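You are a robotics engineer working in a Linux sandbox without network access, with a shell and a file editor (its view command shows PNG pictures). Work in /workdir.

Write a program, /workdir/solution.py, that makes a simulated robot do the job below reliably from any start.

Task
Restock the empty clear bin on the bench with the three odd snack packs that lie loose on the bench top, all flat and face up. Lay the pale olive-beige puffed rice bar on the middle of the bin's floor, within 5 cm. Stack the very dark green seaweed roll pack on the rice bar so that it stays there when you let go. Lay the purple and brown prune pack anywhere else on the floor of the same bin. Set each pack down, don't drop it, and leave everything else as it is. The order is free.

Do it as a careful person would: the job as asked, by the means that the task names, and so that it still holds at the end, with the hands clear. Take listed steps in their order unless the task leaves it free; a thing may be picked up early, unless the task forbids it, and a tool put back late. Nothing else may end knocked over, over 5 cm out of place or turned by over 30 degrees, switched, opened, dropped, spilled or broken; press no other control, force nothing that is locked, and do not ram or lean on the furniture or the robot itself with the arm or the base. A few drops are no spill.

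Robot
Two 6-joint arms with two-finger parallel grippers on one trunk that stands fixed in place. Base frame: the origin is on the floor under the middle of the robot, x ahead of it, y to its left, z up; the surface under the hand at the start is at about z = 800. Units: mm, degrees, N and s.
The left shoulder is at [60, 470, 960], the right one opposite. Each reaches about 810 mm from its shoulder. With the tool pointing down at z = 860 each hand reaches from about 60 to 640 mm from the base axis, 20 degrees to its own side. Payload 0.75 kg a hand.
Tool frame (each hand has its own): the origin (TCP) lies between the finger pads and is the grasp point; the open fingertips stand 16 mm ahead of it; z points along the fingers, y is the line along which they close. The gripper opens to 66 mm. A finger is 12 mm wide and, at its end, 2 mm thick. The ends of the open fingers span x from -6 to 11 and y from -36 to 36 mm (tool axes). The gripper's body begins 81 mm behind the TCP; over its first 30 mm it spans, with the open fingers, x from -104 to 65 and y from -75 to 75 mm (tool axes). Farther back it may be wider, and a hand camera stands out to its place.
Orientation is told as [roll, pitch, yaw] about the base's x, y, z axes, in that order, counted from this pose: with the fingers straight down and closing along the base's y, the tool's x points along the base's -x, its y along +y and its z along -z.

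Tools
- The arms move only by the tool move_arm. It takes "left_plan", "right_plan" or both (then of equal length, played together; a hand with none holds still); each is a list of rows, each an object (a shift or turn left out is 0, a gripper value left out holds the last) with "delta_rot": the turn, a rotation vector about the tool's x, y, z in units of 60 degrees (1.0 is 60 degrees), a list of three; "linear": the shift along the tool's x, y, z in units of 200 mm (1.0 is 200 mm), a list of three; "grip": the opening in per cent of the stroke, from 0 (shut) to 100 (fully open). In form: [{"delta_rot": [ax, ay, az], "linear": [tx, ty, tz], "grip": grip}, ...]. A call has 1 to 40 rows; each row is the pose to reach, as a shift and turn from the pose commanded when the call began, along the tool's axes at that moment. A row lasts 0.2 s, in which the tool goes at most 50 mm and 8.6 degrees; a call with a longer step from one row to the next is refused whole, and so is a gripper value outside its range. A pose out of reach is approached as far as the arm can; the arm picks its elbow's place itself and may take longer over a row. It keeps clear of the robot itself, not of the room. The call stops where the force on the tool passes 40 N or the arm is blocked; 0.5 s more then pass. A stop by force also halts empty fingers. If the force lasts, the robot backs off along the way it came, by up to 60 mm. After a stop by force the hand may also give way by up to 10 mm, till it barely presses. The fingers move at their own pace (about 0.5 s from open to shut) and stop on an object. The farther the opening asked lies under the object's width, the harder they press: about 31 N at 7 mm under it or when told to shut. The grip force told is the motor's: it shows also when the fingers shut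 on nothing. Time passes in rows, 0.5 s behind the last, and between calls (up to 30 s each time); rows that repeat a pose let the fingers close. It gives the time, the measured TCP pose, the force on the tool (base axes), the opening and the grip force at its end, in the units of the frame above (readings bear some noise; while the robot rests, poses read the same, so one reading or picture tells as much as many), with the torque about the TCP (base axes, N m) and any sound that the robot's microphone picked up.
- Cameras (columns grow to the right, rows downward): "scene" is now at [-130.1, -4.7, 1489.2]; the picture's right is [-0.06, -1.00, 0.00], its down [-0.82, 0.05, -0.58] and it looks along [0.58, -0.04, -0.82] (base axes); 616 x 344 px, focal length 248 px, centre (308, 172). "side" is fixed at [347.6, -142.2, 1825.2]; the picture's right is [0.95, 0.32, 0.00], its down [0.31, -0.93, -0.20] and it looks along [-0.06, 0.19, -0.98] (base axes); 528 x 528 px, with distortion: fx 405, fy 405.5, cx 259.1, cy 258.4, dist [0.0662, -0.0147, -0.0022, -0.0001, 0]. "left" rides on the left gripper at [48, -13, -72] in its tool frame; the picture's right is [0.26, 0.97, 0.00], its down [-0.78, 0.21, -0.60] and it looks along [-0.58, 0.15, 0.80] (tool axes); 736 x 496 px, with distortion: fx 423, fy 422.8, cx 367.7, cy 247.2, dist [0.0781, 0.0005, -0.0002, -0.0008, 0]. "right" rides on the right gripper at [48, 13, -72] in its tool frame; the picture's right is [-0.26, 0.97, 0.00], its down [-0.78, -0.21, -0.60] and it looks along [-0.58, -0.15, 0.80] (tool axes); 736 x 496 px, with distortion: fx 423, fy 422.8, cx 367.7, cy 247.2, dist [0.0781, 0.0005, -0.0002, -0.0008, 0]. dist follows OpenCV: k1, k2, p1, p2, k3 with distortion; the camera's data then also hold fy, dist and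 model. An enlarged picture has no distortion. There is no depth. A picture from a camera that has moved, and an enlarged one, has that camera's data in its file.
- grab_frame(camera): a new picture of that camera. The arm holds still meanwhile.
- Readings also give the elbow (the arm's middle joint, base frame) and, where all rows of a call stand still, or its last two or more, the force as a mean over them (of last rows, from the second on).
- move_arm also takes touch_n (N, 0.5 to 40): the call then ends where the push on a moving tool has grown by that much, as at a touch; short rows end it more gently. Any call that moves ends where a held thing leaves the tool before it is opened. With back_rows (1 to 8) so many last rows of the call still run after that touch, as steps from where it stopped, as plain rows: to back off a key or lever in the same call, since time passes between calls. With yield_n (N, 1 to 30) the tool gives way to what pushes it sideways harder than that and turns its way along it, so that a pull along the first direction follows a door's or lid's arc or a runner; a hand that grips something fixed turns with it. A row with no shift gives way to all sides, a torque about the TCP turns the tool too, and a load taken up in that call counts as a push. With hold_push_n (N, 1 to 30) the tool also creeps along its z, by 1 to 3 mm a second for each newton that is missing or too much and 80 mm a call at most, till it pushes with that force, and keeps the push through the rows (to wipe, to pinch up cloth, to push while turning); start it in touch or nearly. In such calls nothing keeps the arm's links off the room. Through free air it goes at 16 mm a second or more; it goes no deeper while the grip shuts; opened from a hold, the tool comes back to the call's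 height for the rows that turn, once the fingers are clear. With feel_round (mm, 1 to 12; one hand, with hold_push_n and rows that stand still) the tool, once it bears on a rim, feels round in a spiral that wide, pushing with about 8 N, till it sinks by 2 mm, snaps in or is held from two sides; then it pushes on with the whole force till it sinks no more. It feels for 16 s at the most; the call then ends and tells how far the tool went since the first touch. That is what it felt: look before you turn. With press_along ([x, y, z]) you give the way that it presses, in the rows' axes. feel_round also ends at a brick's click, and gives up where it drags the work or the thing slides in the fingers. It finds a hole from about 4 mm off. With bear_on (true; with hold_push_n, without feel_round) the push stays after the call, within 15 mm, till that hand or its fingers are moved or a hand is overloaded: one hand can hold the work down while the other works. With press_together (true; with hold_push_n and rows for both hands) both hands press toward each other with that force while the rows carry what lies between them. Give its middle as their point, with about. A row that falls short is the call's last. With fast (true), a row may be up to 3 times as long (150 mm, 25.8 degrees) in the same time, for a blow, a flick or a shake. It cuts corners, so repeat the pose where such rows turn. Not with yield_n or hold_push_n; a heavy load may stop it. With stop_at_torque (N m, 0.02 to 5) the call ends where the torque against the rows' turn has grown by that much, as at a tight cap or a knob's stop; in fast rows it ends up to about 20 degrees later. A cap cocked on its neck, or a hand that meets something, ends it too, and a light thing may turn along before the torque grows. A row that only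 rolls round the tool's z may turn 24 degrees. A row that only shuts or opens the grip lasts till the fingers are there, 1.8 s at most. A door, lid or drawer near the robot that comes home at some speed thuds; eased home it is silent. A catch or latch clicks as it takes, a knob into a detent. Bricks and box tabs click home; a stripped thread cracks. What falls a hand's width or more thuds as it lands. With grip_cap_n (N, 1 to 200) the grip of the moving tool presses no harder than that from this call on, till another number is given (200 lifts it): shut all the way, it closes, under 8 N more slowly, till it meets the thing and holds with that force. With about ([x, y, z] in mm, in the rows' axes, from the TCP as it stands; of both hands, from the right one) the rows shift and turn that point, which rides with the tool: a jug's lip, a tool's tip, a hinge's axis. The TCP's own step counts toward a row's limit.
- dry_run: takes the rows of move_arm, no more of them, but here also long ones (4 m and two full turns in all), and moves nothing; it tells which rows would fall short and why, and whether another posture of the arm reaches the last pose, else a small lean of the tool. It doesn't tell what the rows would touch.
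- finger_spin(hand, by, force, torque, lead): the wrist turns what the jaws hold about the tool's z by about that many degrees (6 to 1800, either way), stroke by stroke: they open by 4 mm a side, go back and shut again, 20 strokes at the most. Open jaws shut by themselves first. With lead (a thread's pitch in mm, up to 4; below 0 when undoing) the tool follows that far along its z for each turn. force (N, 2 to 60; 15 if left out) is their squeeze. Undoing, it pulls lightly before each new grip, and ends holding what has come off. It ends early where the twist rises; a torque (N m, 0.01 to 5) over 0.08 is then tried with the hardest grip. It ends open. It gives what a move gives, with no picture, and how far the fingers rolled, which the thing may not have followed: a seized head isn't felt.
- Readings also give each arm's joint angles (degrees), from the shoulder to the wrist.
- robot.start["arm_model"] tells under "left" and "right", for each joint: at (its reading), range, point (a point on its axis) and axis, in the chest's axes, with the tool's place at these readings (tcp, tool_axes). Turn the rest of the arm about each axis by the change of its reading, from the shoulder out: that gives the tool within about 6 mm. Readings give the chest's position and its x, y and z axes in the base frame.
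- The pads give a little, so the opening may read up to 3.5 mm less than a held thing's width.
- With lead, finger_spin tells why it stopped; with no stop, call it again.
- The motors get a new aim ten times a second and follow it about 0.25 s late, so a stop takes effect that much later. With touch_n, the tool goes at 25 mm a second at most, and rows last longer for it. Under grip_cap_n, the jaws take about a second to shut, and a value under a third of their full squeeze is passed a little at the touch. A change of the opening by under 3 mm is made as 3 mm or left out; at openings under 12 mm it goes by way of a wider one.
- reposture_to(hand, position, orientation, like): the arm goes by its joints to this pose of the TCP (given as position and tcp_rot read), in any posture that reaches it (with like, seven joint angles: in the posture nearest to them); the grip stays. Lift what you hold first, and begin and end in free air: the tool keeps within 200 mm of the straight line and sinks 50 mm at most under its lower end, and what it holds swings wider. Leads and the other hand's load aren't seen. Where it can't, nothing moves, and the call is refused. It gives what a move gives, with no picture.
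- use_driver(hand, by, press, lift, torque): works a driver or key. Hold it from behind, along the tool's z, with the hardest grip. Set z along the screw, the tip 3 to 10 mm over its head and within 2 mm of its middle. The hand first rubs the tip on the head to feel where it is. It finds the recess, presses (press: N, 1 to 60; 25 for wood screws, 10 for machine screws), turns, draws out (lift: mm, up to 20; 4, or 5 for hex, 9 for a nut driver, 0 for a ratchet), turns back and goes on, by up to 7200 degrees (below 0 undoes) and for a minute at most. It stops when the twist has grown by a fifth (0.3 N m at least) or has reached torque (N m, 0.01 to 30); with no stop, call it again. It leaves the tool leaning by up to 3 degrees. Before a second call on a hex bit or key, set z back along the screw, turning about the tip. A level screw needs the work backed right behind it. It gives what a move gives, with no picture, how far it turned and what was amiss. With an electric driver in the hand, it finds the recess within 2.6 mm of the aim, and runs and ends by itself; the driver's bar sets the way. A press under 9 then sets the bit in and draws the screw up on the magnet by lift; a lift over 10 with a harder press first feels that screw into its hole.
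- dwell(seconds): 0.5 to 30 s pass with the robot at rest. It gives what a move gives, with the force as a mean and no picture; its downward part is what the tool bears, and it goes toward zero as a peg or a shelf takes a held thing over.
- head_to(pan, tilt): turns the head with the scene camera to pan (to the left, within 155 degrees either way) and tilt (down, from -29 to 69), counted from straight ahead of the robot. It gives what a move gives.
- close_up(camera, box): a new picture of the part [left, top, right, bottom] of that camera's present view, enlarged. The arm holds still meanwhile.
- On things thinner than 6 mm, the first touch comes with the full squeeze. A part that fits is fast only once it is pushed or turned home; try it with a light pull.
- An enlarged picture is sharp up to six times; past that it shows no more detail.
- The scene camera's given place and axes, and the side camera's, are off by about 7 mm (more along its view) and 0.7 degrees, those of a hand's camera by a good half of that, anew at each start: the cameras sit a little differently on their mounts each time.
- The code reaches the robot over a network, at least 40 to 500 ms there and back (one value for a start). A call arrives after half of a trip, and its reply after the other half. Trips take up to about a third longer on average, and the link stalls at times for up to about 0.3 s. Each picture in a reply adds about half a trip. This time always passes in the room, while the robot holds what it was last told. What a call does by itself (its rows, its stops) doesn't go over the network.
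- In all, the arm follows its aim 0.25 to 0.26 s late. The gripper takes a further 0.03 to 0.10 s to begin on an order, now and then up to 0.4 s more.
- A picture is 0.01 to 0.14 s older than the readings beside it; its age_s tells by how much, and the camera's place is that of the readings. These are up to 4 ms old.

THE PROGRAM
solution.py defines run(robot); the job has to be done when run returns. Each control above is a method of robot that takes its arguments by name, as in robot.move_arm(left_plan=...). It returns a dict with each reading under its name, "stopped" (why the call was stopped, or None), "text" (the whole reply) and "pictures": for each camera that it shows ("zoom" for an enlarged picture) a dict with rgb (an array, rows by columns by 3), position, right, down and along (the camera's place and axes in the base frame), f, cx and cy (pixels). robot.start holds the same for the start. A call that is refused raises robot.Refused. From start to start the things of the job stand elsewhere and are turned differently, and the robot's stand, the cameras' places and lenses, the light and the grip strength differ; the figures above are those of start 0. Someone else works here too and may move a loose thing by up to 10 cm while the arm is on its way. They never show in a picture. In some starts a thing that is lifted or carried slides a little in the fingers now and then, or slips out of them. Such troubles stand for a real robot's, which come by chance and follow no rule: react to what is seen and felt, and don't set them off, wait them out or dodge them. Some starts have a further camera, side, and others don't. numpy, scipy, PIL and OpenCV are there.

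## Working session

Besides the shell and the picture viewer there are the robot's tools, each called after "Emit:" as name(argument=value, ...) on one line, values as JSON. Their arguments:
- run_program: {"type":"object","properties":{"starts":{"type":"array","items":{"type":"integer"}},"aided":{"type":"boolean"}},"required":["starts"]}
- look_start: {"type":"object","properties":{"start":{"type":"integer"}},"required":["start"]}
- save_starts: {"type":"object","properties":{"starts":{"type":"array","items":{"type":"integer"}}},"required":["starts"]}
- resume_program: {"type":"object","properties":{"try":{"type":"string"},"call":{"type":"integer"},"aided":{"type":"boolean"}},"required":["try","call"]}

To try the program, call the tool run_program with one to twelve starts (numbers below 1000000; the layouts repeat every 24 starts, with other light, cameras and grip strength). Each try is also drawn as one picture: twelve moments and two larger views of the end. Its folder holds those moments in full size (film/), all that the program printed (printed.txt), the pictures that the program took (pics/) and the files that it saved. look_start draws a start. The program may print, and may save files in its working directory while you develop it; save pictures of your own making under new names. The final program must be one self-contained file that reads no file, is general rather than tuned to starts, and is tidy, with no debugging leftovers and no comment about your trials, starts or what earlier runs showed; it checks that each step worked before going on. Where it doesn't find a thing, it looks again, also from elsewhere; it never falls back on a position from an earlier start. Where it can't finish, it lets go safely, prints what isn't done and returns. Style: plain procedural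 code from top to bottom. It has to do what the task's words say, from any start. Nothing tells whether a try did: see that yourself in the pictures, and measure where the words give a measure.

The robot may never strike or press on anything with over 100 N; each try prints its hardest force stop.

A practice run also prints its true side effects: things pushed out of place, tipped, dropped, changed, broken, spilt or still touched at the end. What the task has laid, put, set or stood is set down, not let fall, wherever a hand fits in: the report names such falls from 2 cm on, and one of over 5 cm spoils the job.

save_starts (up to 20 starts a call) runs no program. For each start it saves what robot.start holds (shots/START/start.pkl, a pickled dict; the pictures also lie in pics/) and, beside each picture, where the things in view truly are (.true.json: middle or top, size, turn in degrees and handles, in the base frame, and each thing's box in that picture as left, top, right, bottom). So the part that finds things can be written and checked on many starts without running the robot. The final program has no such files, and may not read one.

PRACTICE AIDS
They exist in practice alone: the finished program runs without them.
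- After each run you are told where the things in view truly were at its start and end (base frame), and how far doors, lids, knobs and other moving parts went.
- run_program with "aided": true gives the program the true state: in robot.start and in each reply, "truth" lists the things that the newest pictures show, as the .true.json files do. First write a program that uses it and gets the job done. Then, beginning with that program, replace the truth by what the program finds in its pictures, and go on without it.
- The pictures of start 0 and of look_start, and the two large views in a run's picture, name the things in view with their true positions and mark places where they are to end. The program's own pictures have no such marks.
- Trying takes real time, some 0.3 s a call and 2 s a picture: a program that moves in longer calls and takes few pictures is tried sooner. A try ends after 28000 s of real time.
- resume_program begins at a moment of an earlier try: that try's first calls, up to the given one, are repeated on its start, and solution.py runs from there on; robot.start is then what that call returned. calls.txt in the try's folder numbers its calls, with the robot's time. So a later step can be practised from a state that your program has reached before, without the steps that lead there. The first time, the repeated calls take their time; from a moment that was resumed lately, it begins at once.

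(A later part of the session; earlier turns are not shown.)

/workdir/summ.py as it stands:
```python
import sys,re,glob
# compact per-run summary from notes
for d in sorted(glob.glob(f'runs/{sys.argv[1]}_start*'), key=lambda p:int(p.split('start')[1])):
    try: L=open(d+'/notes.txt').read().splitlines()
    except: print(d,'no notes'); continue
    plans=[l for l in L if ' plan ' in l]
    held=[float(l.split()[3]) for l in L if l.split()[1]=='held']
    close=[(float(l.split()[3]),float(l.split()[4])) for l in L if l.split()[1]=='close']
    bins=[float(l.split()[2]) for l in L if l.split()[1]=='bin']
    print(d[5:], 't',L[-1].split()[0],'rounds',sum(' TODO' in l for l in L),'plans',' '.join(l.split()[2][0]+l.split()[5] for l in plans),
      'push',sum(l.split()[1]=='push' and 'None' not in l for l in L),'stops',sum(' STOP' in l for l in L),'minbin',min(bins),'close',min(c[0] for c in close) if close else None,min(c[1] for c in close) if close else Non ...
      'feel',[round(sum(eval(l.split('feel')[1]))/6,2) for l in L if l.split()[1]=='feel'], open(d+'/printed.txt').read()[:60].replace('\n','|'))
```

Emit:
run_program(starts=[0,1,2,3,4,5,6,7,8,9,10,11], aided=true)

```text
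start 0: the program ran to its end; ended at 302 s after 281 calls; force stops 0; side effects: none; picture: runs/014_start0/film.png
truly, at the start (base frame, mm): puffed rice bar middle [439.0, 302.0, 814.0], turned -67.0 degrees; egg yolk cake bin top [412.0, 51.0, 804.0], turned -63.0 degrees; seaweed roll pack middle [457.0, -312.0, 811.0], turned -68.0 degrees; prune pack middle [301.0, -298.0, 811.0], turned -107.0 degrees; egg yolk cake bin middle [411.0, 50.0, 862.0], turned -63.0 degrees; egg cake key middle [671.0, 107.0, 880.0], slid to -0.0 (shut 0.0, open 2.0); bayberry key middle [671.0, 65.0, 880.0], slid to -0.0 (shut 0.0, open 2.0); ginger key middle [671.0, 149.0, 880.0], slid to -0.0 (shut 0.0, open 2.0); cracker key middle [671.0, 23.0, 880.0], slid to -0.0 (shut 0.0, open 2.0); wafer key middle [671.0, 191.0, 880.0], slid to -0.0 (shut 0.0, open 2.0); tare key middle [671.0, -19.0, 880.0], slid to -0.0 (shut 0.0, open 2.0); bayberry sachet middle [590.0, 338.0, 849.0], turned 173.0 degrees; print key middle [671.0, -61.0, 880.0], slid to -0.0 (shut 0.0, open 2.0); bayberry sachet middle [603.0, 333.0, 825.0], turned -91.0 degrees; bayberry sachet middle [615.0, -187.0, 812.0], turned -86.0 degrees; egg cake pack middle [606.0, -288.0, 819.0], turned -93.0 degrees
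truly, at the end (base frame, mm): puffed rice bar middle [393.0, 30.0, 815.0]; egg yolk cake bin top [411.0, 51.0, 804.0], turned -63.0 degrees; seaweed roll pack middle [391.0, 20.0, 835.0]; prune pack middle [455.0, 105.0, 813.0]; bayberry sachet middle [617.0, 449.0, 880.0], turned 61.0 degrees; bayberry sachet middle [639.0, 466.0, 897.0], turned -92.0 degrees; bayberry sachet middle [613.0, 434.0, 846.0], turned -149.0 degrees; bayberry sachet middle [590.0, 338.0, 849.0], turned 173.0 degrees; bayberry sachet middle [674.0, 450.0, 905.0], turned -74.0 degrees; bayberry sachet middle [651.0, 451.0, 858.0], turned 82.0 degrees; bayberry sachet middle [620.0, 452.0, 813.0], turned 68.0 degrees; bayberry sachet middle [603.0, 333.0, 825.0], turned -91.0 degrees; bayberry sachet middle [652.0, 345.0, 888.0], turned 150.0 degrees; paper bag middle [640.0, -500.0, 890.0]; bayberry sachet middle [637.0, 351.0, 814.0], turned -144.0 degrees; bayberry sachet middle [707.0, 467.0, 905.0], turned 88.0 degrees
truly, parts that move: egg cake key slides from 0 (shut) to 2 (open) mm: -0 at the start, -0 to -0 on the way, -0 at the end; bayberry key slides from 0 (shut) to 2 (open) mm: -0 at the start, -0 to -0 on the way, -0 at the end; ginger key slides from 0 (shut) to 2 (open) mm: -0 at the start, -0 to -0 on the way, -0 at the end; cracker key slides from 0 (shut) to 2 (open) mm: -0 at the start, -0 to -0 on the way, -0 at the end; wafer key slides from 0 (shut) to 2 (open) mm: -0 at the start, -0 to -0 on the way, -0 at the end; tare key slides from 0 (shut) to 2 (open) mm: -0 at the start, -0 to -0 on the way, -0 at the end; print key slides from 0 (shut) to 2 (open) mm: -0 at the start, -0 to -0 on the way, -0 at the end; top middle bench drawer slides from 0 (shut) to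 400 (open) mm: 0 at the start, 0 to 0 on the way, 0 at the end
Done: the three packs lie in the bin as asked.

start 1: the program ran to its end; ended at 220 s after 195 calls; force stops 0; side effects: none; picture: runs/014_start1/film.png
truly, at the start (base frame, mm): puffed rice bar middle [409.0, 247.0, 814.0], turned -100.0 degrees; egg yolk cake bin top [400.0, -50.0, 804.0], turned -90.0 degrees; seaweed roll pack middle [436.0, -281.0, 811.0], turned 109.0 degrees; prune pack middle [255.0, -363.0, 811.0], turned 95.0 degrees; egg yolk cake bin middle [398.0, -50.0, 862.0], turned -90.0 degrees; egg cake key middle [621.0, 57.0, 880.0], slid to -0.0 (shut 0.0, open 2.0); egg cake pack middle [556.0, -338.0, 819.0], turned -93.0 degrees; bayberry key middle [621.0, 15.0, 880.0], slid to -0.0 (shut 0.0, open 2.0); ginger key middle [621.0, 99.0, 880.0], slid to -0.0 (shut 0.0, open 2.0); bayberry sachet middle [565.0, -237.0, 812.0], turned -86.0 degrees; cracker key middle [621.0, -27.0, 880.0], slid to -0.0 (shut 0.0, open 2.0); wafer key middle [621.0, 141.0, 880.0], slid to -0.0 (shut 0.0, open 2.0); tare key middle [621.0, -69.0, 880.0], slid to -0.0 (shut 0.0, open 2.0); bayberry sachet middle [540.0, 288.0, 849.0], turned 173.0 degrees; print key middle [621.0, -111.0, 880.0], slid to -0.0 (shut 0.0, open 2.0); returns tray middle [600.0, -295.0, 815.0], turned -90.0 degrees
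truly, at the end (base frame, mm): puffed rice bar middle [382.0, -63.0, 815.0]; egg yolk cake bin top [403.0, -55.0, 804.0], turned -91.0 degrees; seaweed roll pack middle [388.0, -63.0, 835.0]; prune pack middle [472.0, -37.0, 813.0]; bayberry sachet middle [567.0, 399.0, 880.0], turned 61.0 degrees; bayberry sachet middle [589.0, 416.0, 897.0], turned -92.0 degrees; bayberry sachet middle [563.0, 384.0, 846.0], turned -149.0 degrees; bayberry sachet middle [624.0, 400.0, 905.0], turned -74.0 degrees; bayberry sachet middle [540.0, 288.0, 849.0], turned 173.0 degrees; bayberry sachet middle [570.0, 402.0, 813.0], turned 68.0 degrees; paper bag middle [590.0, -550.0, 890.0]; bayberry sachet middle [602.0, 295.0, 888.0], turned 150.0 degrees; egg cake pack middle [556.0, -338.0, 819.0], turned -93.0 degrees; bayberry sachet middle [657.0, 417.0, 905.0], turned 88.0 degrees; bayberry sachet middle [553.0, 283.0, 825.0], turned -91.0 degrees; bayberry sachet middle [587.0, 301.0, 814.0], turned -144.0 degrees
truly, parts that move: egg cake key slides from 0 (shut) to 2 (open) mm: -0 at the start, -0 to -0 on the way, -0 at the end; bayberry key slides from 0 (shut) to 2 (open) mm: -0 at the start, -0 to -0 on the way, -0 at the end; ginger key slides from 0 (shut) to 2 (open) mm: -0 at the start, -0 to -0 on the way, -0 at the end; cracker key slides from 0 (shut) to 2 (open) mm: -0 at the start, -0 to -0 on the way, -0 at the end; wafer key slides from 0 (shut) to 2 (open) mm: -0 at the start, -0 to -0 on the way, -0 at the end; tare key slides from 0 (shut) to 2 (open) mm: -0 at the start, -0 to -0 on the way, -0 at the end; print key slides from 0 (shut) to 2 (open) mm: -0 at the start, -0 to -0 on the way, -0 at the end; top middle bench drawer slides from 0 (shut)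 to 400 (open) mm: 0 at the start, 0 to 0 on the way, 0 at the end
Done: the three packs lie in the bin as asked.

start 2: the program ran to its end; ended at 354 s after 261 calls; force stops 0; side effects: none; picture: runs/014_start2/film.png
truly, at the start (base frame, mm): puffed rice bar middle [524.0, 249.0, 814.0], turned -77.0 degrees; egg yolk cake bin top [450.0, 50.0, 804.0], turned -90.0 degrees; seaweed roll pack middle [492.0, -226.0, 811.0], turned 73.0 degrees; prune pack middle [311.0, -171.0, 811.0], turned -54.0 degrees; egg yolk cake bin middle [449.0, 50.0, 862.0], turned -90.0 degrees; egg cake key middle [671.0, 157.0, 880.0], slid to -0.0 (shut 0.0, open 2.0); bayberry key middle [671.0, 115.0, 880.0], slid to -0.0 (shut 0.0, open 2.0); ginger key middle [671.0, 199.0, 880.0], slid to -0.0 (shut 0.0, open 2.0); cracker key middle [671.0, 73.0, 880.0], slid to -0.0 (shut 0.0, open 2.0); wafer key middle [671.0, 241.0, 880.0], slid to -0.0 (shut 0.0, open 2.0); tare key middle [671.0, 31.0, 880.0], slid to -0.0 (shut 0.0, open 2.0); bayberry sachet middle [590.0, 388.0, 849.0], turned 173.0 degrees; print key middle [671.0, -11.0, 880.0], slid to -0.0 (shut 0.0, open 2.0); bayberry sachet middle [603.0, 383.0, 825.0], turned -91.0 degrees; bayberry sachet middle [652.0, 395.0, 888.0], turned 150.0 degrees; bayberry sachet middle [654.0, 383.0, 848.0], turned 100.0 degrees
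truly, at the end (base frame, mm): puffed rice bar middle [456.0, 70.0, 816.0]; egg yolk cake bin top [450.0, 50.0, 804.0], turned -90.0 degrees; seaweed roll pack middle [459.0, 69.0, 836.0]; prune pack middle [366.0, 67.0, 813.0]; bayberry sachet middle [617.0, 499.0, 880.0], turned 61.0 degrees; bayberry sachet middle [590.0, 388.0, 849.0], turned 173.0 degrees; bayberry sachet middle [639.0, 516.0, 897.0], turned -92.0 degrees; bayberry sachet middle [613.0, 484.0, 846.0], turned -149.0 degrees; bayberry sachet middle [603.0, 383.0, 825.0], turned -91.0 degrees; bayberry sachet middle [652.0, 395.0, 888.0], turned 150.0 degrees; paper bag middle [640.0, -450.0, 890.0]; bayberry sachet middle [674.0, 500.0, 905.0], turned -74.0 degrees; bayberry sachet middle [620.0, 502.0, 813.0], turned 68.0 degrees; bayberry sachet middle [654.0, 383.0, 848.0], turned 100.0 degrees; bayberry sachet middle [637.0, 401.0, 814.0], turned -144.0 degrees; bayberry sachet middle [694.0, 388.0, 909.0], turned -176.0 degrees
truly, parts that move: egg cake key slides from 0 (shut) to 2 (open) mm: -0 at the start, -0 to -0 on the way, -0 at the end; bayberry key slides from 0 (shut) to 2 (open) mm: -0 at the start, -0 to -0 on the way, -0 at the end; ginger key slides from 0 (shut) to 2 (open) mm: -0 at the start, -0 to -0 on the way, -0 at the end; cracker key slides from 0 (shut) to 2 (open) mm: -0 at the start, -0 to -0 on the way, -0 at the end; wafer key slides from 0 (shut) to 2 (open) mm: -0 at the start, -0 to -0 on the way, -0 at the end; tare key slides from 0 (shut) to 2 (open) mm: -0 at the start, -0 to -0 on the way, -0 at the end; print key slides from 0 (shut) to 2 (open) mm: -0 at the start, -0 to -0 on the way, -0 at the end; top middle bench drawer slides from 0 (shut) to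 400 (open) mm: 0 at the start, 0 to 0 on the way, 0 at the end
Done: the three packs lie in the bin as asked.

start 3: the program ran to its end; ended at 506 s after 436 calls; force stops 0; side effects: none; picture: runs/014_start3/film.png
truly, at the start (base frame, mm): puffed rice bar middle [312.0, 306.0, 814.0], turned -128.0 degrees; egg yolk cake bin top [359.0, 62.0, 804.0], turned 91.0 degrees; seaweed roll pack middle [402.0, -272.0, 811.0], turned -68.0 degrees; prune pack middle [303.0, -233.0, 811.0], turned -84.0 degrees; egg yolk cake bin middle [360.0, 62.0, 862.0], turned 91.0 degrees; bayberry key middle [621.0, 65.0, 880.0], slid to -0.0 (shut 0.0, open 2.0); egg cake key middle [621.0, 107.0, 880.0], slid to -0.0 (shut 0.0, open 2.0); cracker key middle [621.0, 23.0, 880.0], slid to -0.0 (shut 0.0, open 2.0); ginger key middle [621.0, 149.0, 880.0], slid to -0.0 (shut 0.0, open 2.0); tare key middle [621.0, -19.0, 880.0], slid to -0.0 (shut 0.0, open 2.0); wafer key middle [621.0, 191.0, 880.0], slid to -0.0 (shut 0.0, open 2.0); print key middle [621.0, -61.0, 880.0], slid to -0.0 (shut 0.0, open 2.0); bayberry sachet middle [565.0, -187.0, 812.0], turned -86.0 degrees; egg cake pack middle [556.0, -288.0, 819.0], turned -93.0 degrees; bayberry sachet middle [540.0, 338.0, 849.0], turned 173.0 degrees; bayberry sachet middle [553.0, 333.0, 825.0], turned -91.0 degrees
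truly, at the end (base frame, mm): puffed rice bar middle [335.0, 55.0, 816.0]; egg yolk cake bin top [359.0, 62.0, 804.0], turned 91.0 degrees; seaweed roll pack middle [402.0, -272.0, 811.0], turned -68.0 degrees; prune pack middle [302.0, -233.0, 809.0]; bayberry sachet middle [567.0, 449.0, 880.0], turned 61.0 degrees; bayberry sachet middle [589.0, 466.0, 897.0], turned -92.0 degrees; bayberry sachet middle [563.0, 434.0, 846.0], turned -149.0 degrees; bayberry sachet middle [540.0, 338.0, 849.0], turned 173.0 degrees; bayberry sachet middle [624.0, 450.0, 905.0], turned -74.0 degrees; bayberry sachet middle [569.0, 452.0, 813.0], turned 68.0 degrees; bayberry sachet middle [602.0, 346.0, 888.0], turned 150.0 degrees; paper bag middle [590.0, -500.0, 890.0]; bayberry sachet middle [553.0, 333.0, 825.0], turned -91.0 degrees; bayberry sachet middle [657.0, 467.0, 905.0], turned 88.0 degrees; bayberry sachet middle [604.0, 333.0, 848.0], turned 100.0 degrees; bayberry sachet middle [644.0, 338.0, 909.0], turned -176.0 degrees
truly, parts that move: bayberry key slides from 0 (shut) to 2 (open) mm: -0 at the start, -0 to -0 on the way, -0 at the end; egg cake key slides from 0 (shut) to 2 (open) mm: -0 at the start, -0 to -0 on the way, -0 at the end; cracker key slides from 0 (shut) to 2 (open) mm: -0 at the start, -0 to -0 on the way, -0 at the end; ginger key slides from 0 (shut) to 2 (open) mm: -0 at the start, -0 to -0 on the way, -0 at the end; tare key slides from 0 (shut) to 2 (open) mm: -0 at the start, -0 to -0 on the way, -0 at the end; wafer key slides from 0 (shut) to 2 (open) mm: -0 at the start, -0 to -0 on the way, -0 at the end; print key slides from 0 (shut) to 2 (open) mm: -0 at the start, -0 to -0 on the way, -0 at the end; top middle bench drawer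 slides from 0 (shut) to 400 (open) mm: 0 at the start, 0 to 0 on the way, 0 at the end
Not done: the prune pack is not seen lying on the bin's floor.
Not done: the seaweed pack is not seen lying on the rice bar.

start 4: the program ran to its end; ended at 292 s after 247 calls; force stops 0; side effects: none; picture: runs/014_start4/film.png
truly, at the start (base frame, mm): puffed rice bar middle [265.0, 198.0, 814.0], turned 122.0 degrees; egg yolk cake bin top [369.0, 0.0, 804.0], turned -89.0 degrees; seaweed roll pack middle [426.0, -338.0, 811.0], turned -133.0 degrees; prune pack middle [296.0, -310.0, 811.0], turned -123.0 degrees; egg yolk cake bin middle [368.0, 0.0, 862.0], turned -89.0 degrees; bayberry key middle [621.0, 15.0, 880.0], slid to -0.0 (shut 0.0, open 2.0); cracker key middle [621.0, -27.0, 880.0], slid to -0.0 (shut 0.0, open 2.0); egg cake key middle [621.0, 57.0, 880.0], slid to -0.0 (shut 0.0, open 2.0); tare key middle [621.0, -69.0, 880.0], slid to -0.0 (shut 0.0, open 2.0); ginger key middle [621.0, 99.0, 880.0], slid to -0.0 (shut 0.0, open 2.0); print key middle [621.0, -111.0, 880.0], slid to -0.0 (shut 0.0, open 2.0); wafer key middle [621.0, 141.0, 880.0], slid to -0.0 (shut 0.0, open 2.0); egg cake pack middle [556.0, -338.0, 819.0], turned -93.0 degrees; bayberry sachet middle [565.0, -237.0, 812.0], turned -86.0 degrees; bayberry sachet middle [540.0, 288.0, 849.0], turned 173.0 degrees; returns tray middle [600.0, -295.0, 815.0], turned -90.0 degrees
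truly, at the end (base frame, mm): puffed rice bar middle [396.0, 16.0, 815.0]; egg yolk cake bin top [369.0, 0.0, 804.0], turned -89.0 degrees; seaweed roll pack middle [391.0, 18.0, 836.0]; prune pack middle [314.0, 26.0, 813.0]; bayberry sachet middle [567.0, 399.0, 880.0], turned 61.0 degrees; bayberry sachet middle [589.0, 416.0, 897.0], turned -92.0 degrees; bayberry sachet middle [563.0, 384.0, 846.0], turned -149.0 degrees; bayberry sachet middle [624.0, 400.0, 905.0], turned -74.0 degrees; bayberry sachet middle [540.0, 288.0, 849.0], turned 173.0 degrees; bayberry sachet middle [570.0, 402.0, 813.0], turned 68.0 degrees; paper bag middle [590.0, -550.0, 890.0]; bayberry sachet middle [602.0, 295.0, 888.0], turned 150.0 degrees; egg cake pack middle [556.0, -338.0, 819.0], turned -93.0 degrees; bayberry sachet middle [657.0, 417.0, 905.0], turned 88.0 degrees; bayberry sachet middle [553.0, 283.0, 825.0], turned -91.0 degrees; bayberry sachet middle [604.0, 283.0, 848.0], turned 100.0 degrees
truly, parts that move: bayberry key slides from 0 (shut) to 2 (open) mm: -0 at the start, -0 to -0 on the way, -0 at the end; cracker key slides from 0 (shut) to 2 (open) mm: -0 at the start, -0 to -0 on the way, -0 at the end; egg cake key slides from 0 (shut) to 2 (open) mm: -0 at the start, -0 to -0 on the way, -0 at the end; tare key slides from 0 (shut) to 2 (open) mm: -0 at the start, -0 to -0 on the way, -0 at the end; ginger key slides from 0 (shut) to 2 (open) mm: -0 at the start, -0 to -0 on the way, -0 at the end; print key slides from 0 (shut) to 2 (open) mm: -0 at the start, -0 to -0 on the way, -0 at the end; wafer key slides from 0 (shut) to 2 (open) mm: -0 at the start, -0 to -0 on the way, -0 at the end; top middle bench drawer slides from 0 (shut) to 400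 (open) mm: 0 at the start, 0 to 0 on the way, 0 at the end
Done: the three packs lie in the bin as asked.

start 5: the program ran to its end; ended at 219 s after 185 calls; force stops 0; side effects: none; picture: runs/014_start5/film.png
truly, at the start (base frame, mm): puffed rice bar middle [356.0, 261.0, 814.0], turned 56.0 degrees; egg yolk cake bin top [374.0, -57.0, 804.0], turned -93.0 degrees; seaweed roll pack middle [380.0, -345.0, 811.0], turned -97.0 degrees; prune pack middle [269.0, -281.0, 811.0], turned 33.0 degrees; egg yolk cake bin middle [373.0, -57.0, 862.0], turned -93.0 degrees; egg cake pack middle [556.0, -338.0, 819.0], turned -93.0 degrees; egg cake key middle [621.0, 57.0, 880.0], slid to -0.0 (shut 0.0, open 2.0); bayberry key middle [621.0, 15.0, 880.0], slid to -0.0 (shut 0.0, open 2.0); ginger key middle [621.0, 99.0, 880.0], slid to -0.0 (shut 0.0, open 2.0); paper bag middle [590.0, -550.0, 890.0]; cracker key middle [621.0, -27.0, 880.0], slid to -0.0 (shut 0.0, open 2.0); wafer key middle [621.0, 141.0, 880.0], slid to -0.0 (shut 0.0, open 2.0); tare key middle [621.0, -69.0, 880.0], slid to -0.0 (shut 0.0, open 2.0); bayberry sachet middle [565.0, -237.0, 812.0], turned -86.0 degrees; returns tray middle [600.0, -295.0, 815.0], turned -90.0 degrees; print key middle [621.0, -111.0, 880.0], slid to -0.0 (shut 0.0, open 2.0)
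truly, at the end (base frame, mm): puffed rice bar middle [404.0, -47.0, 815.0]; egg yolk cake bin top [374.0, -56.0, 804.0], turned -93.0 degrees; seaweed roll pack middle [400.0, -50.0, 836.0]; prune pack middle [297.0, -53.0, 813.0]; bayberry sachet middle [567.0, 399.0, 880.0], turned 61.0 degrees; bayberry sachet middle [589.0, 416.0, 897.0], turned -92.0 degrees; bayberry sachet middle [563.0, 384.0, 846.0], turned -149.0 degrees; bayberry sachet middle [624.0, 400.0, 905.0], turned -74.0 degrees; bayberry sachet middle [540.0, 288.0, 849.0], turned 173.0 degrees; bayberry sachet middle [601.0, 401.0, 858.0], turned 82.0 degrees; bayberry sachet middle [569.0, 402.0, 813.0], turned 68.0 degrees; paper bag middle [590.0, -550.0, 890.0]; bayberry sachet middle [602.0, 296.0, 888.0], turned 150.0 degrees; bayberry sachet middle [657.0, 417.0, 905.0], turned 88.0 degrees; egg cake pack middle [556.0, -338.0, 819.0], turned -93.0 degrees; bayberry sachet middle [553.0, 283.0, 825.0], turned -91.0 degrees
truly, parts that move: egg cake key slides from 0 (shut) to 2 (open) mm: -0 at the start, -0 to -0 on the way, -0 at the end; bayberry key slides from 0 (shut) to 2 (open) mm: -0 at the start, -0 to -0 on the way, -0 at the end; ginger key slides from 0 (shut) to 2 (open) mm: -0 at the start, -0 to -0 on the way, -0 at the end; cracker key slides from 0 (shut) to 2 (open) mm: -0 at the start, -0 to -0 on the way, -0 at the end; wafer key slides from 0 (shut) to 2 (open) mm: -0 at the start, -0 to -0 on the way, -0 at the end; tare key slides from 0 (shut) to 2 (open) mm: -0 at the start, -0 to -0 on the way, -0 at the end; print key slides from 0 (shut) to 2 (open) mm: -0 at the start, -0 to -0 on the way, -0 at the end; top middle bench drawer slides from 0 (shut) to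 400 (open) mm: 0 at the start, 0 to 0 on the way, 0 at the end
Done: the three packs lie in the bin as asked.

start 6: the program ran to its end; ended at 256 s after 200 calls; force stops 0; side effects: none; picture: runs/014_start6/film.png
truly, at the start (base frame, mm): puffed rice bar middle [450.0, 198.0, 814.0], turned -13.0 degrees; egg yolk cake bin top [400.0, 0.0, 804.0], turned -90.0 degrees; seaweed roll pack middle [424.0, -208.0, 811.0], turned -71.0 degrees; prune pack middle [287.0, -216.0, 811.0], turned 25.0 degrees; egg cake pack middle [556.0, -288.0, 819.0], turned -93.0 degrees; egg yolk cake bin middle [398.0, 0.0, 862.0], turned -90.0 degrees; bayberry sachet middle [565.0, -187.0, 812.0], turned -86.0 degrees; returns tray middle [600.0, -245.0, 815.0], turned -90.0 degrees; soda cracker pack middle [645.0, -290.0, 816.0], turned -88.0 degrees; paper bag middle [590.0, -500.0, 890.0]; print key middle [621.0, -61.0, 880.0], slid to -0.0 (shut 0.0, open 2.0); tare key middle [621.0, -19.0, 880.0], slid to -0.0 (shut 0.0, open 2.0); egg cake key middle [621.0, 107.0, 880.0], slid to -0.0 (shut 0.0, open 2.0); bayberry key middle [621.0, 65.0, 880.0], slid to -0.0 (shut 0.0, open 2.0); cracker key middle [621.0, 23.0, 880.0], slid to -0.0 (shut 0.0, open 2.0); ginger key middle [621.0, 149.0, 880.0], slid to -0.0 (shut 0.0, open 2.0)
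truly, at the end (base frame, mm): puffed rice bar middle [370.0, -12.0, 816.0]; egg yolk cake bin top [400.0, 0.0, 804.0], turned -90.0 degrees; seaweed roll pack middle [377.0, -17.0, 836.0]; prune pack middle [478.0, 23.0, 813.0]; bayberry sachet middle [567.0, 449.0, 880.0], turned 61.0 degrees; bayberry sachet middle [589.0, 466.0, 897.0], turned -92.0 degrees; bayberry sachet middle [563.0, 434.0, 846.0], turned -149.0 degrees; bayberry sachet middle [540.0, 338.0, 849.0], turned 173.0 degrees; bayberry sachet middle [624.0, 450.0, 905.0], turned -74.0 degrees; paper bag middle [590.0, -500.0, 890.0]; bayberry sachet middle [602.0, 345.0, 888.0], turned 150.0 degrees; bayberry sachet middle [553.0, 333.0, 825.0], turned -91.0 degrees; bayberry sachet middle [657.0, 467.0, 905.0], turned 88.0 degrees; bayberry sachet middle [604.0, 333.0, 848.0], turned 100.0 degrees; bayberry sachet middle [644.0, 338.0, 909.0], turned -176.0 degrees; bayberry sachet middle [587.0, 351.0, 814.0], turned -144.0 degrees
truly, parts that move: print key slides from 0 (shut) to 2 (open) mm: -0 at the start, -0 to -0 on the way, -0 at the end; tare key slides from 0 (shut) to 2 (open) mm: -0 at the start, -0 to -0 on the way, -0 at the end; egg cake key slides from 0 (shut) to 2 (open) mm: -0 at the start, -0 to -0 on the way, -0 at the end; bayberry key slides from 0 (shut) to 2 (open) mm: -0 at the start, -0 to -0 on the way, -0 at the end; cracker key slides from 0 (shut) to 2 (open) mm: -0 at the start, -0 to -0 on the way, -0 at the end; ginger key slides from 0 (shut) to 2 (open) mm: -0 at the start, -0 to -0 on the way, -0 at the end; wafer key slides from 0 (shut) to 2 (open) mm: -0 at the start, -0 to -0 on the way, -0 at the end; top middle bench drawer slides from 0 (shut)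 to 400 (open) mm: 0 at the start, 0 to 0 on the way, 0 at the end
Done: the three packs lie in the bin as asked.

start 7: the program ran to its end; ended at 249 s after 221 calls; force stops 0; side effects: none; picture: runs/014_start7/film.png
truly, at the start (base frame, mm): puffed rice bar middle [317.0, 325.0, 814.0], turned -27.0 degrees; egg yolk cake bin top [413.0, 115.0, 804.0], turned -77.0 degrees; seaweed roll pack middle [362.0, -144.0, 811.0], turned 129.0 degrees; prune pack middle [373.0, -266.0, 811.0], turned 14.0 degrees; egg yolk cake bin middle [412.0, 115.0, 862.0], turned -77.0 degrees; bayberry key middle [671.0, 115.0, 880.0], slid to -0.0 (shut 0.0, open 2.0); egg cake key middle [671.0, 157.0, 880.0], slid to -0.0 (shut 0.0, open 2.0); cracker key middle [671.0, 73.0, 880.0], slid to -0.0 (shut 0.0, open 2.0); ginger key middle [671.0, 199.0, 880.0], slid to -0.0 (shut 0.0, open 2.0); tare key middle [671.0, 31.0, 880.0], slid to -0.0 (shut 0.0, open 2.0); wafer key middle [671.0, 241.0, 880.0], slid to -0.0 (shut 0.0, open 2.0); print key middle [671.0, -11.0, 880.0], slid to -0.0 (shut 0.0, open 2.0); bayberry sachet middle [590.0, 388.0, 849.0], turned 173.0 degrees; bayberry sachet middle [603.0, 383.0, 825.0], turned -91.0 degrees; bayberry sachet middle [652.0, 396.0, 888.0], turned 150.0 degrees; bayberry sachet middle [654.0, 383.0, 848.0], turned 100.0 degrees
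truly, at the end (base frame, mm): puffed rice bar middle [442.0, 125.0, 816.0]; egg yolk cake bin top [413.0, 115.0, 804.0], turned -77.0 degrees; seaweed roll pack middle [443.0, 131.0, 836.0]; prune pack middle [350.0, 132.0, 813.0]; bayberry sachet middle [617.0, 499.0, 880.0], turned 61.0 degrees; bayberry sachet middle [590.0, 388.0, 849.0], turned 173.0 degrees; bayberry sachet middle [639.0, 516.0, 897.0], turned -92.0 degrees; bayberry sachet middle [613.0, 484.0, 846.0], turned -149.0 degrees; bayberry sachet middle [603.0, 383.0, 825.0], turned -91.0 degrees; bayberry sachet middle [652.0, 396.0, 888.0], turned 150.0 degrees; bayberry sachet middle [674.0, 500.0, 905.0], turned -74.0 degrees; bayberry sachet middle [651.0, 501.0, 858.0], turned 82.0 degrees; bayberry sachet middle [619.0, 502.0, 813.0], turned 68.0 degrees; paper bag middle [640.0, -450.0, 890.0]; bayberry sachet middle [654.0, 383.0, 848.0], turned 100.0 degrees; bayberry sachet middle [636.0, 401.0, 814.0], turned -144.0 degrees
truly, parts that move: bayberry key slides from 0 (shut) to 2 (open) mm: -0 at the start, -0 to -0 on the way, -0 at the end; egg cake key slides from 0 (shut) to 2 (open) mm: -0 at the start, -0 to -0 on the way, -0 at the end; cracker key slides from 0 (shut) to 2 (open) mm: -0 at the start, -0 to -0 on the way, -0 at the end; ginger key slides from 0 (shut) to 2 (open) mm: -0 at the start, -0 to -0 on the way, -0 at the end; tare key slides from 0 (shut) to 2 (open) mm: -0 at the start, -0 to -0 on the way, -0 at the end; wafer key slides from 0 (shut) to 2 (open) mm: -0 at the start, -0 to -0 on the way, -0 at the end; print key slides from 0 (shut) to 2 (open) mm: -0 at the start, -0 to -0 on the way, -0 at the end; top middle bench drawer slides from 0 (shut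) to 400 (open) mm: 0 at the start, 0 to 0 on the way, 0 at the end
Done: the three packs lie in the bin as asked.

start 8: the program ran to its end; ended at 329 s after 302 calls; force stops 0; side effects: none; picture: runs/014_start8/film.png
truly, at the start (base frame, mm): puffed rice bar middle [333.0, 173.0, 814.0], turned 165.0 degrees; egg yolk cake bin top [400.0, 0.0, 804.0], turned -90.0 degrees; seaweed roll pack middle [310.0, -184.0, 811.0], turned -65.0 degrees; prune pack middle [326.0, -314.0, 811.0], turned -177.0 degrees; egg yolk cake bin middle [398.0, 0.0, 862.0], turned -90.0 degrees; egg cake pack middle [556.0, -288.0, 819.0], turned -93.0 degrees; bayberry sachet middle [565.0, -187.0, 812.0], turned -86.0 degrees; egg cake key middle [621.0, 107.0, 880.0], slid to -0.0 (shut 0.0, open 2.0); bayberry key middle [621.0, 65.0, 880.0], slid to -0.0 (shut 0.0, open 2.0); returns tray middle [600.0, -245.0, 815.0], turned -90.0 degrees; ginger key middle [621.0, 149.0, 880.0], slid to -0.0 (shut 0.0, open 2.0); cracker key middle [621.0, 23.0, 880.0], slid to -0.0 (shut 0.0, open 2.0); wafer key middle [621.0, 191.0, 880.0], slid to -0.0 (shut 0.0, open 2.0); tare key middle [621.0, -19.0, 880.0], slid to -0.0 (shut 0.0, open 2.0); soda cracker pack middle [645.0, -290.0, 816.0], turned -88.0 degrees; paper bag middle [590.0, -500.0, 890.0]
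truly, at the end (base frame, mm): puffed rice bar middle [417.0, 15.0, 815.0]; egg yolk cake bin top [400.0, 0.0, 804.0], turned -90.0 degrees; seaweed roll pack middle [422.0, 13.0, 836.0]; prune pack middle [326.0, -1.0, 813.0]; bayberry sachet middle [567.0, 449.0, 880.0], turned 61.0 degrees; bayberry sachet middle [589.0, 466.0, 897.0], turned -92.0 degrees; bayberry sachet middle [563.0, 434.0, 846.0], turned -149.0 degrees; bayberry sachet middle [540.0, 338.0, 849.0], turned 173.0 degrees; bayberry sachet middle [624.0, 450.0, 905.0], turned -74.0 degrees; bayberry sachet middle [601.0, 451.0, 858.0], turned 82.0 degrees; bayberry sachet middle [570.0, 452.0, 813.0], turned 68.0 degrees; bayberry sachet middle [602.0, 345.0, 888.0], turned 150.0 degrees; paper bag middle [590.0, -500.0, 890.0]; bayberry sachet middle [553.0, 333.0, 825.0], turned -91.0 degrees; bayberry sachet middle [657.0, 467.0, 905.0], turned 88.0 degrees; bayberry sachet middle [610.0, 452.0, 824.0], turned -93.0 degrees
truly, parts that move: egg cake key slides from 0 (shut) to 2 (open) mm: -0 at the start, -0 to -0 on the way, -0 at the end; bayberry key slides from 0 (shut) to 2 (open) mm: -0 at the start, -0 to -0 on the way, -0 at the end; ginger key slides from 0 (shut) to 2 (open) mm: -0 at the start, -0 to -0 on the way, -0 at the end; cracker key slides from 0 (shut) to 2 (open) mm: -0 at the start, -0 to -0 on the way, -0 at the end; wafer key slides from 0 (shut) to 2 (open) mm: -0 at the start, -0 to -0 on the way, -0 at the end; tare key slides from 0 (shut) to 2 (open) mm: -0 at the start, -0 to -0 on the way, -0 at the end; print key slides from 0 (shut) to 2 (open) mm: -0 at the start, -0 to -0 on the way, -0 at the end; top middle bench drawer slides from 0 (shut) to 400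 (open) mm: 0 at the start, 0 to 0 on the way, 0 at the end
Done: the three packs lie in the bin as asked.

start 9: the program ran to its end; ended at 442 s after 349 calls; force stops 0; side effects: none; picture: runs/014_start9/film.png
truly, at the start (base frame, mm): puffed rice bar middle [329.0, 244.0, 814.0], turned -89.0 degrees; egg yolk cake bin top [400.0, 0.0, 804.0], turned -90.0 degrees; seaweed roll pack middle [376.0, -345.0, 811.0], turned -62.0 degrees; prune pack middle [313.0, -185.0, 811.0], turned 45.0 degrees; egg yolk cake bin middle [398.0, 0.0, 862.0], turned -90.0 degrees; egg cake key middle [621.0, 107.0, 880.0], slid to -0.0 (shut 0.0, open 2.0); bayberry key middle [621.0, 65.0, 880.0], slid to -0.0 (shut 0.0, open 2.0); ginger key middle [621.0, 149.0, 880.0], slid to -0.0 (shut 0.0, open 2.0); cracker key middle [621.0, 23.0, 880.0], slid to -0.0 (shut 0.0, open 2.0); wafer key middle [621.0, 191.0, 880.0], slid to -0.0 (shut 0.0, open 2.0); tare key middle [621.0, -19.0, 880.0], slid to -0.0 (shut 0.0, open 2.0); print key middle [621.0, -61.0, 880.0], slid to -0.0 (shut 0.0, open 2.0); bayberry sachet middle [540.0, 338.0, 849.0], turned 173.0 degrees; bayberry sachet middle [553.0, 333.0, 825.0], turned -91.0 degrees; bayberry sachet middle [602.0, 345.0, 888.0], turned 150.0 degrees; bayberry sachet middle [604.0, 333.0, 848.0], turned 100.0 degrees
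truly, at the end (base frame, mm): puffed rice bar middle [427.0, 9.0, 816.0]; egg yolk cake bin top [400.0, -4.0, 804.0], turned -90.0 degrees; seaweed roll pack middle [425.0, 5.0, 836.0]; prune pack middle [333.0, -7.0, 813.0]; bayberry sachet middle [567.0, 449.0, 880.0], turned 61.0 degrees; bayberry sachet middle [589.0, 466.0, 897.0], turned -92.0 degrees; bayberry sachet middle [563.0, 434.0, 846.0], turned -149.0 degrees; bayberry sachet middle [540.0, 338.0, 849.0], turned 173.0 degrees; bayberry sachet middle [624.0, 450.0, 905.0], turned -74.0 degrees; bayberry sachet middle [602.0, 345.0, 888.0], turned 150.0 degrees; paper bag middle [590.0, -500.0, 890.0]; bayberry sachet middle [553.0, 333.0, 825.0], turned -91.0 degrees; bayberry sachet middle [657.0, 467.0, 905.0], turned 88.0 degrees; bayberry sachet middle [604.0, 333.0, 848.0], turned 100.0 degrees; bayberry sachet middle [644.0, 338.0, 909.0], turned -176.0 degrees; bayberry sachet middle [651.0, 423.0, 856.0], turned -170.0 degrees
truly, parts that move: egg cake key slides from 0 (shut) to 2 (open) mm: -0 at the start, -0 to -0 on the way, -0 at the end; bayberry key slides from 0 (shut) to 2 (open) mm: -0 at the start, -0 to -0 on the way, -0 at the end; ginger key slides from 0 (shut) to 2 (open) mm: -0 at the start, -0 to -0 on the way, -0 at the end; cracker key slides from 0 (shut) to 2 (open) mm: -0 at the start, -0 to -0 on the way, -0 at the end; wafer key slides from 0 (shut) to 2 (open) mm: -0 at the start, -0 to -0 on the way, -0 at the end; tare key slides from 0 (shut) to 2 (open) mm: -0 at the start, -0 to -0 on the way, -0 at the end; print key slides from 0 (shut) to 2 (open) mm: -0 at the start, -0 to -0 on the way, -0 at the end; top middle bench drawer slides from 0 (shut) to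 400 (open) mm: 0 at the start, 0 to 0 on the way, 0 at the end
Done: the three packs lie in the bin as asked.

start 10: the program ran to its end; ended at 323 s after 246 calls; force stops 0; side effects: none; picture: runs/014_start10/film.png
truly, at the start (base frame, mm): puffed rice bar middle [265.0, 318.0, 814.0], turned 162.0 degrees; egg yolk cake bin top [392.0, 79.0, 804.0], turned 90.0 degrees; seaweed roll pack middle [346.0, -141.0, 811.0], turned -85.0 degrees; prune pack middle [320.0, -281.0, 811.0], turned -112.0 degrees; egg yolk cake bin middle [394.0, 79.0, 862.0], turned 90.0 degrees; bayberry sachet middle [565.0, -187.0, 812.0], turned -86.0 degrees; egg cake pack middle [556.0, -288.0, 819.0], turned -93.0 degrees; print key middle [621.0, -61.0, 880.0], slid to -0.0 (shut 0.0, open 2.0); returns tray middle [600.0, -245.0, 815.0], turned -90.0 degrees; tare key middle [621.0, -19.0, 880.0], slid to -0.0 (shut 0.0, open 2.0); cracker key middle [621.0, 23.0, 880.0], slid to -0.0 (shut 0.0, open 2.0); ginger key middle [621.0, 149.0, 880.0], slid to -0.0 (shut 0.0, open 2.0); egg cake key middle [621.0, 107.0, 880.0], slid to -0.0 (shut 0.0, open 2.0); soda cracker pack middle [645.0, -290.0, 816.0], turned -88.0 degrees; wafer key middle [621.0, 191.0, 880.0], slid to -0.0 (shut 0.0, open 2.0); bayberry key middle [621.0, 65.0, 880.0], slid to -0.0 (shut 0.0, open 2.0)
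truly, at the end (base frame, mm): puffed rice bar middle [408.0, 82.0, 816.0]; egg yolk cake bin top [388.0, 77.0, 804.0], turned 91.0 degrees; seaweed roll pack middle [408.0, 81.0, 836.0]; prune pack middle [317.0, 111.0, 813.0]; bayberry sachet middle [567.0, 449.0, 880.0], turned 61.0 degrees; bayberry sachet middle [589.0, 466.0, 897.0], turned -92.0 degrees; bayberry sachet middle [563.0, 434.0, 846.0], turned -149.0 degrees; bayberry sachet middle [540.0, 338.0, 849.0], turned 173.0 degrees; bayberry sachet middle [624.0, 450.0, 905.0], turned -74.0 degrees; paper bag middle [590.0, -500.0, 890.0]; bayberry sachet middle [602.0, 345.0, 888.0], turned 150.0 degrees; bayberry sachet middle [553.0, 333.0, 825.0], turned -91.0 degrees; bayberry sachet middle [657.0, 467.0, 905.0], turned 88.0 degrees; bayberry sachet middle [604.0, 333.0, 848.0], turned 100.0 degrees; bayberry sachet middle [644.0, 338.0, 909.0], turned -176.0 degrees; bayberry sachet middle [587.0, 351.0, 814.0], turned -144.0 degrees
truly, parts that move: print key slides from 0 (shut) to 2 (open) mm: -0 at the start, -0 to -0 on the way, -0 at the end; tare key slides from 0 (shut) to 2 (open) mm: -0 at the start, -0 to -0 on the way, -0 at the end; cracker key slides from 0 (shut) to 2 (open) mm: -0 at the start, -0 to -0 on the way, -0 at the end; ginger key slides from 0 (shut) to 2 (open) mm: -0 at the start, -0 to -0 on the way, -0 at the end; egg cake key slides from 0 (shut) to 2 (open) mm: -0 at the start, -0 to -0 on the way, -0 at the end; wafer key slides from 0 (shut) to 2 (open) mm: -0 at the start, -0 to -0 on the way, -0 at the end; bayberry key slides from 0 (shut) to 2 (open) mm: -0 at the start, -0 to -0 on the way, -0 at the end; top middle bench drawer slides from 0 (shut) to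 400 (open) mm: 0 at the start, 0 to 0 on the way, 0 at the end
Done: the three packs lie in the bin as asked.

start 11: the program ran to its end; ended at 261 s after 216 calls; force stops 0; side effects: none; picture: runs/014_start11/film.png
truly, at the start (base frame, mm): puffed rice bar middle [358.0, 243.0, 814.0], turned -100.0 degrees; egg yolk cake bin top [400.0, -50.0, 804.0], turned -90.0 degrees; seaweed roll pack middle [409.0, -308.0, 811.0], turned -57.0 degrees; prune pack middle [279.0, -357.0, 811.0], turned -177.0 degrees; egg yolk cake bin middle [398.0, -50.0, 862.0], turned -90.0 degrees; egg cake pack middle [556.0, -338.0, 819.0], turned -93.0 degrees; bayberry key middle [621.0, 15.0, 880.0], slid to -0.0 (shut 0.0, open 2.0); cracker key middle [621.0, -27.0, 880.0], slid to -0.0 (shut 0.0, open 2.0); egg cake key middle [621.0, 57.0, 880.0], slid to -0.0 (shut 0.0, open 2.0); tare key middle [621.0, -69.0, 880.0], slid to -0.0 (shut 0.0, open 2.0); bayberry sachet middle [565.0, -237.0, 812.0], turned -86.0 degrees; ginger key middle [621.0, 99.0, 880.0], slid to -0.0 (shut 0.0, open 2.0); print key middle [621.0, -111.0, 880.0], slid to -0.0 (shut 0.0, open 2.0); returns tray middle [600.0, -295.0, 815.0], turned -90.0 degrees; wafer key middle [621.0, 141.0, 880.0], slid to -0.0 (shut 0.0, open 2.0); paper bag middle [590.0, -550.0, 890.0]
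truly, at the end (base frame, mm): puffed rice bar middle [381.0, -61.0, 816.0]; egg yolk cake bin top [400.0, -50.0, 804.0], turned -90.0 degrees; seaweed roll pack middle [380.0, -59.0, 836.0]; prune pack middle [489.0, -27.0, 813.0]; bayberry sachet middle [567.0, 399.0, 880.0], turned 61.0 degrees; bayberry sachet middle [589.0, 416.0, 897.0], turned -92.0 degrees; bayberry sachet middle [563.0, 384.0, 846.0], turned -149.0 degrees; bayberry sachet middle [624.0, 400.0, 905.0], turned -74.0 degrees; bayberry sachet middle [540.0, 288.0, 849.0], turned 173.0 degrees; bayberry sachet middle [569.0, 402.0, 813.0], turned 68.0 degrees; paper bag middle [590.0, -550.0, 890.0]; bayberry sachet middle [602.0, 296.0, 888.0], turned 150.0 degrees; egg cake pack middle [556.0, -338.0, 819.0], turned -93.0 degrees; bayberry sachet middle [657.0, 417.0, 905.0], turned 88.0 degrees; bayberry sachet middle [553.0, 283.0, 825.0], turned -91.0 degrees; bayberry sachet middle [604.0, 283.0, 848.0], turned 100.0 degrees
truly, parts that move: bayberry key slides from 0 (shut) to 2 (open) mm: -0 at the start, -0 to -0 on the way, -0 at the end; cracker key slides from 0 (shut) to 2 (open) mm: -0 at the start, -0 to -0 on the way, -0 at the end; egg cake key slides from 0 (shut) to 2 (open) mm: -0 at the start, -0 to -0 on the way, -0 at the end; tare key slides from 0 (shut) to 2 (open) mm: -0 at the start, -0 to -0 on the way, -0 at the end; ginger key slides from 0 (shut) to 2 (open) mm: -0 at the start, -0 to -0 on the way, -0 at the end; print key slides from 0 (shut) to 2 (open) mm: -0 at the start, -0 to -0 on the way, -0 at the end; wafer key slides from 0 (shut) to 2 (open) mm: -0 at the start, -0 to -0 on the way, -0 at the end; top middle bench drawer slides from 0 (shut) to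 400 (open) mm: 0 at the start, 0 to 0 on the way, 0 at the end
Done: the three packs lie in the bin as asked.
```

```bash
cd /workdir && python summ.py 014; sed -n 14,60p runs/014_start3/notes.txt | grep -v "scene seaweed\|packs" | cut -c1-170
```

```text
014_start0 t 297 rounds 5 plans r0.03 p0.23 s0.06 s0.05 push 0 stops 0 minbin 0.89 close 0.21 0.13 feel [0.62, 0.6, 0.53, 0.28, 0.45, 0.33, 0.53, 0.35, 0.33] Done: the three packs lie in the bin as asked.|
014_start1 t 217 rounds 4 plans r0.03 p0.06 s0.09 push 0 stops 0 minbin 0.95 close 0.32 0.71 feel [0.67, 0.52, 0.43, 0.35, 0.52] Done: the three packs lie in the bin as asked.|
014_start2 t 350 rounds 4 plans r0.08 p0.24 p0.38 s0.1 s0.11 s0.1 push 0 stops 0 minbin 0.89 close 0.38 0.77 feel [0.52, 0.57, 0.73, 0.55, 0.5, 0.43, 0.62, 0.65, 0.27, 0.35, 0.17, 0.42, 0.28] Done: the three packs lie in the bin as asked.|
014_start3 t 503 rounds 17 plans r0.03 p0.13 p0.11 p0.11 p0.11 p0.11 p0.11 p0.11 p0.11 p0.11 p0.11 p0.11 p0.11 p0.11 p0.11 p0.11 push 0 stops 0 minbin 0.93 close 0.31 0.54 feel [0.33, 0.32, 0.2, 0.18, 0.07] Not done: the prune pack is not seen lying on the bin's floo
014_start4 t 288 rounds 5 plans r0.23 r0.05 p0.05 s0.07 push 1 stops 0 minbin 0.97 close 0.37 0.54 feel [0.57, 0.43, 0.48, 0.4, 0.45, 0.43, 0.67, 0.4, 0.28] Done: the three packs lie in the bin as asked.|
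014_start5 t 215 rounds 4 plans r0.05 p0.05 s0.02 s0.02 push 0 stops 0 minbin 0.95 close 0.43 0.67 feel [0.67, 0.37] Done: the three packs lie in the bin as asked.|
014_start6 t 251 rounds 4 plans r0.11 p0.06 s0.05 push 0 stops 0 minbin 0.97 close 0.47 0.88 feel [0.4, 0.58, 0.42, 0.28, 0.47] Done: the three packs lie in the bin as asked.|
014_start7 t 246 rounds 5 plans r0.07 p0.24 p0.21 s0.09 push 0 stops 0 minbin 0.98 close 0.01 0.06 feel [0.7, 0.52, 0.75, 0.95, 0.5, 0.6] Done: the three packs lie in the bin as asked.|
014_start8 t 325 rounds 6 plans r0.79 r0.05 r0.05 r0.05 p0.07 p0.06 s0.05 s0.05 push 1 stops 0 minbin 0.86 close 0.01 0.0 feel [0.52, 0.48, 0.52, 0.5, 0.63, 0.43, 0.48, 0.3, 0.42, 0.33, 0.35] Done: the three packs lie in the bin as asked.|
014_start9 t 436 rounds 7 plans r0.05 r4.04 r0.05 r0.05 p0.28 p0.1 p0.1 s0.03 push 2 stops 1 minbin 0.86 close 0.33 0.67 feel [0.48, 0.32, 0.1, 0.62, 0.47, 0.22, 0.52, 0.53, 0.37, 0.52, 0.48, 0.35] Done: the three packs lie in the bin as asked.|
014_start10 t 316 rounds 4 plans r0.05 p0.15 p0.14 p0.45 p0.14 s0.05 push 0 stops 0 minbin 0.83 close 0.41 0.8 feel [0.52, 0.45, 0.33, 0.55, 0.38, 0.37, 0.3, 0.28] Done: the three packs lie in the bin as asked.|
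014_start11 t 256 rounds 4 plans r0.03 p0.12 p0.11 p0.11 s0.02 push 0 stops 0 minbin 0.89 close 0.35 0.86 feel [0.62, 0.4, 0.55, 0.43, 0.47] Done: the three packs lie in the bin as asked.|
47 feel [0.2, 0.4, 0.7, 0.1, 0.2, 0.4]
51 held rice 0.50 0.68 [-4.2 2.3 -1.3] [-6. 1. -2.] 42.2 0.0 T(306, 307, 962) inhand [1. 2. 8.] est [-1. 1. 9.] #10
57 feel [0.0, 0.2, 0.6, 0.6, 0.1, 0.4]
61 held rice 0.58 0.71 [-6.7 2.8 1.1] [-1. 1. -3.] 42.2 0.1 T(334, 57, 971) inhand [ 3. -2. 7.] est [-3. 1. 11.] #11
67 feel [0.3, 0.1, 0.1, 0.0, 0.5, 0.2]
67 bin 0.93 [341.2 56.5 180.5] T(359.0, 62.0, 181.0) #12
72 held rice 0.65 0.71 [-6.3 2.3 0.9] [-0. 1. -2.] 42.2 0.3 T(337, 54, 865) inhand [ 2. -0. 8.] est [-3. 1. 11.] #13
78 feel [0.5, 0.0, 0.5, 0.1, 0.0, 0.0]
81 down [ 0.8 -0.6 0.5 0.1 0.1 -0. ] [1.6, -2.7, 6.4] T(336, 55, 818)
91 bin 0.98 [342.8 58.1 181. ] T(359.0, 62.0, 181.0) #14
91 scene prune 0.64 1.00 1.00 dz 2 [ 287.6 -237.1 811. -83.6 0.3] T(303, -233, 811, -84) #16
91 scene rice 0.59 0.99 1.00 dz 2 [316. 50.2 818. -59.8 2.6] T(335, 55, 816) #17
91 TODO [('prune', 'aside'), ('seaweed', 'stack')]
91 plan prune aside risk 0.13 0.13 0.08 ('right', 30, 0) [-72. -24.] 30 210
101 close prune 0.50 1.00 0.68 eye 0.94 [ 5.7 3.2 -1.2 -6.2 0.9] #19
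104 close prune 0.45 0.96 0.82 eye 0.96 [ 2. -3. -0.5 -0.5 1.7] #20
107 close prune 0.35 0.91 0.85 eye 0.96 [ 1.8 -0.8 0.1 -0.2 -0.7] #21
107 drift right [ 9.6 -0.6 -1.6 -6.9 0. ]
112 at grasp [ 0.4 -0.2 -0.4 0.1 -0.1 -0. ] [0.5, 1.2, 5.2]
116 held prune 0.59 0.57 [ 1.7 -0.5 -3. ] [-1. 5. 2.] 42.2 0.1 T(302, -233, 810) inhand [6. 5. 7.] est [ 4. -1. 10.] #22
123 feel [0.0, 0.1, 0.1, 0.0, 0.0, 0.2]
133 bin 0.98 [341.2 58.1 181. ] T(359.0, 62.0, 181.0) #23
133 scene prune 0.62 0.97 1.00 dz 8 [ 282.6 -236. 811. -83.4 4.9] T(302, -233, 809) #25
133 scene rice 0.59 0.99 1.00 dz 2 [316. 50.2 818. -59.8 2.6] T(335, 55, 816) #26
133 TODO [('prune', 'aside'), ('seaweed', 'stack')]
133 plan prune aside risk 0.11 0.11 0.06 ('right', 30, 0) [-72. -24.] 30 210
143 close prune 0.45 0.87 0.68 eye 0.96 [ 1.7 6.3 2.6 -1. -0.7] #28
147 close prune 0.39 0.78 0.81 eye 0.96 [ 1.3 -1.5 -0.7 -0.6 -0.1] #29
149 close prune 0.31 0.55 0.82 eye 0.96 [ 1.5 -1.6 -2.3 -0.5 1.1] #30
159 bin 0.99 [341.2 58.1 181. ] T(359.0, 62.0, 181.0) #31
159 scene prune 0.62 0.97 1.00 dz 7 [ 282.7 -236. 811. -83.4 4.9] T(302, -233, 809) #33
159 scene rice 0.59 0.99 1.00 dz 3 [316. 50.2 818. -59.6 2.7] T(335, 55, 816) #34
159 TODO [('prune', 'aside'), ('seaweed', 'stack')]
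159 plan prune aside risk 0.11 0.11 0.06 ('right', 30, 0) [-72. -24.] 30 210
170 close prune 0.44 0.83 0.68 eye 0.96 [ 1. 5. -0.5 -0.3 -2.5] #36
173 close prune 0.40 0.80 0.82 eye 0.96 [ 1.5 -1.3 1.4 -0.9 1.3] #37
176 close prune 0.31 0.55 0.82 eye 0.96 [ 2.7 0.7 -1.9 -0.7 3.3] #38
186 bin 0.99 [341.2 58.1 181. ] T(359.0, 62.0, 181.0) #39
186 scene prune 0.62 0.97 1.00 dz 7 [ 282.7 -236.1 811. -83.4 4.8] T(302, -233, 809) #41
186 scene rice 0.59 0.99 1.00 dz 3 [316. 50.2 818. -59.7 2.6] T(335, 55, 816) #42
```

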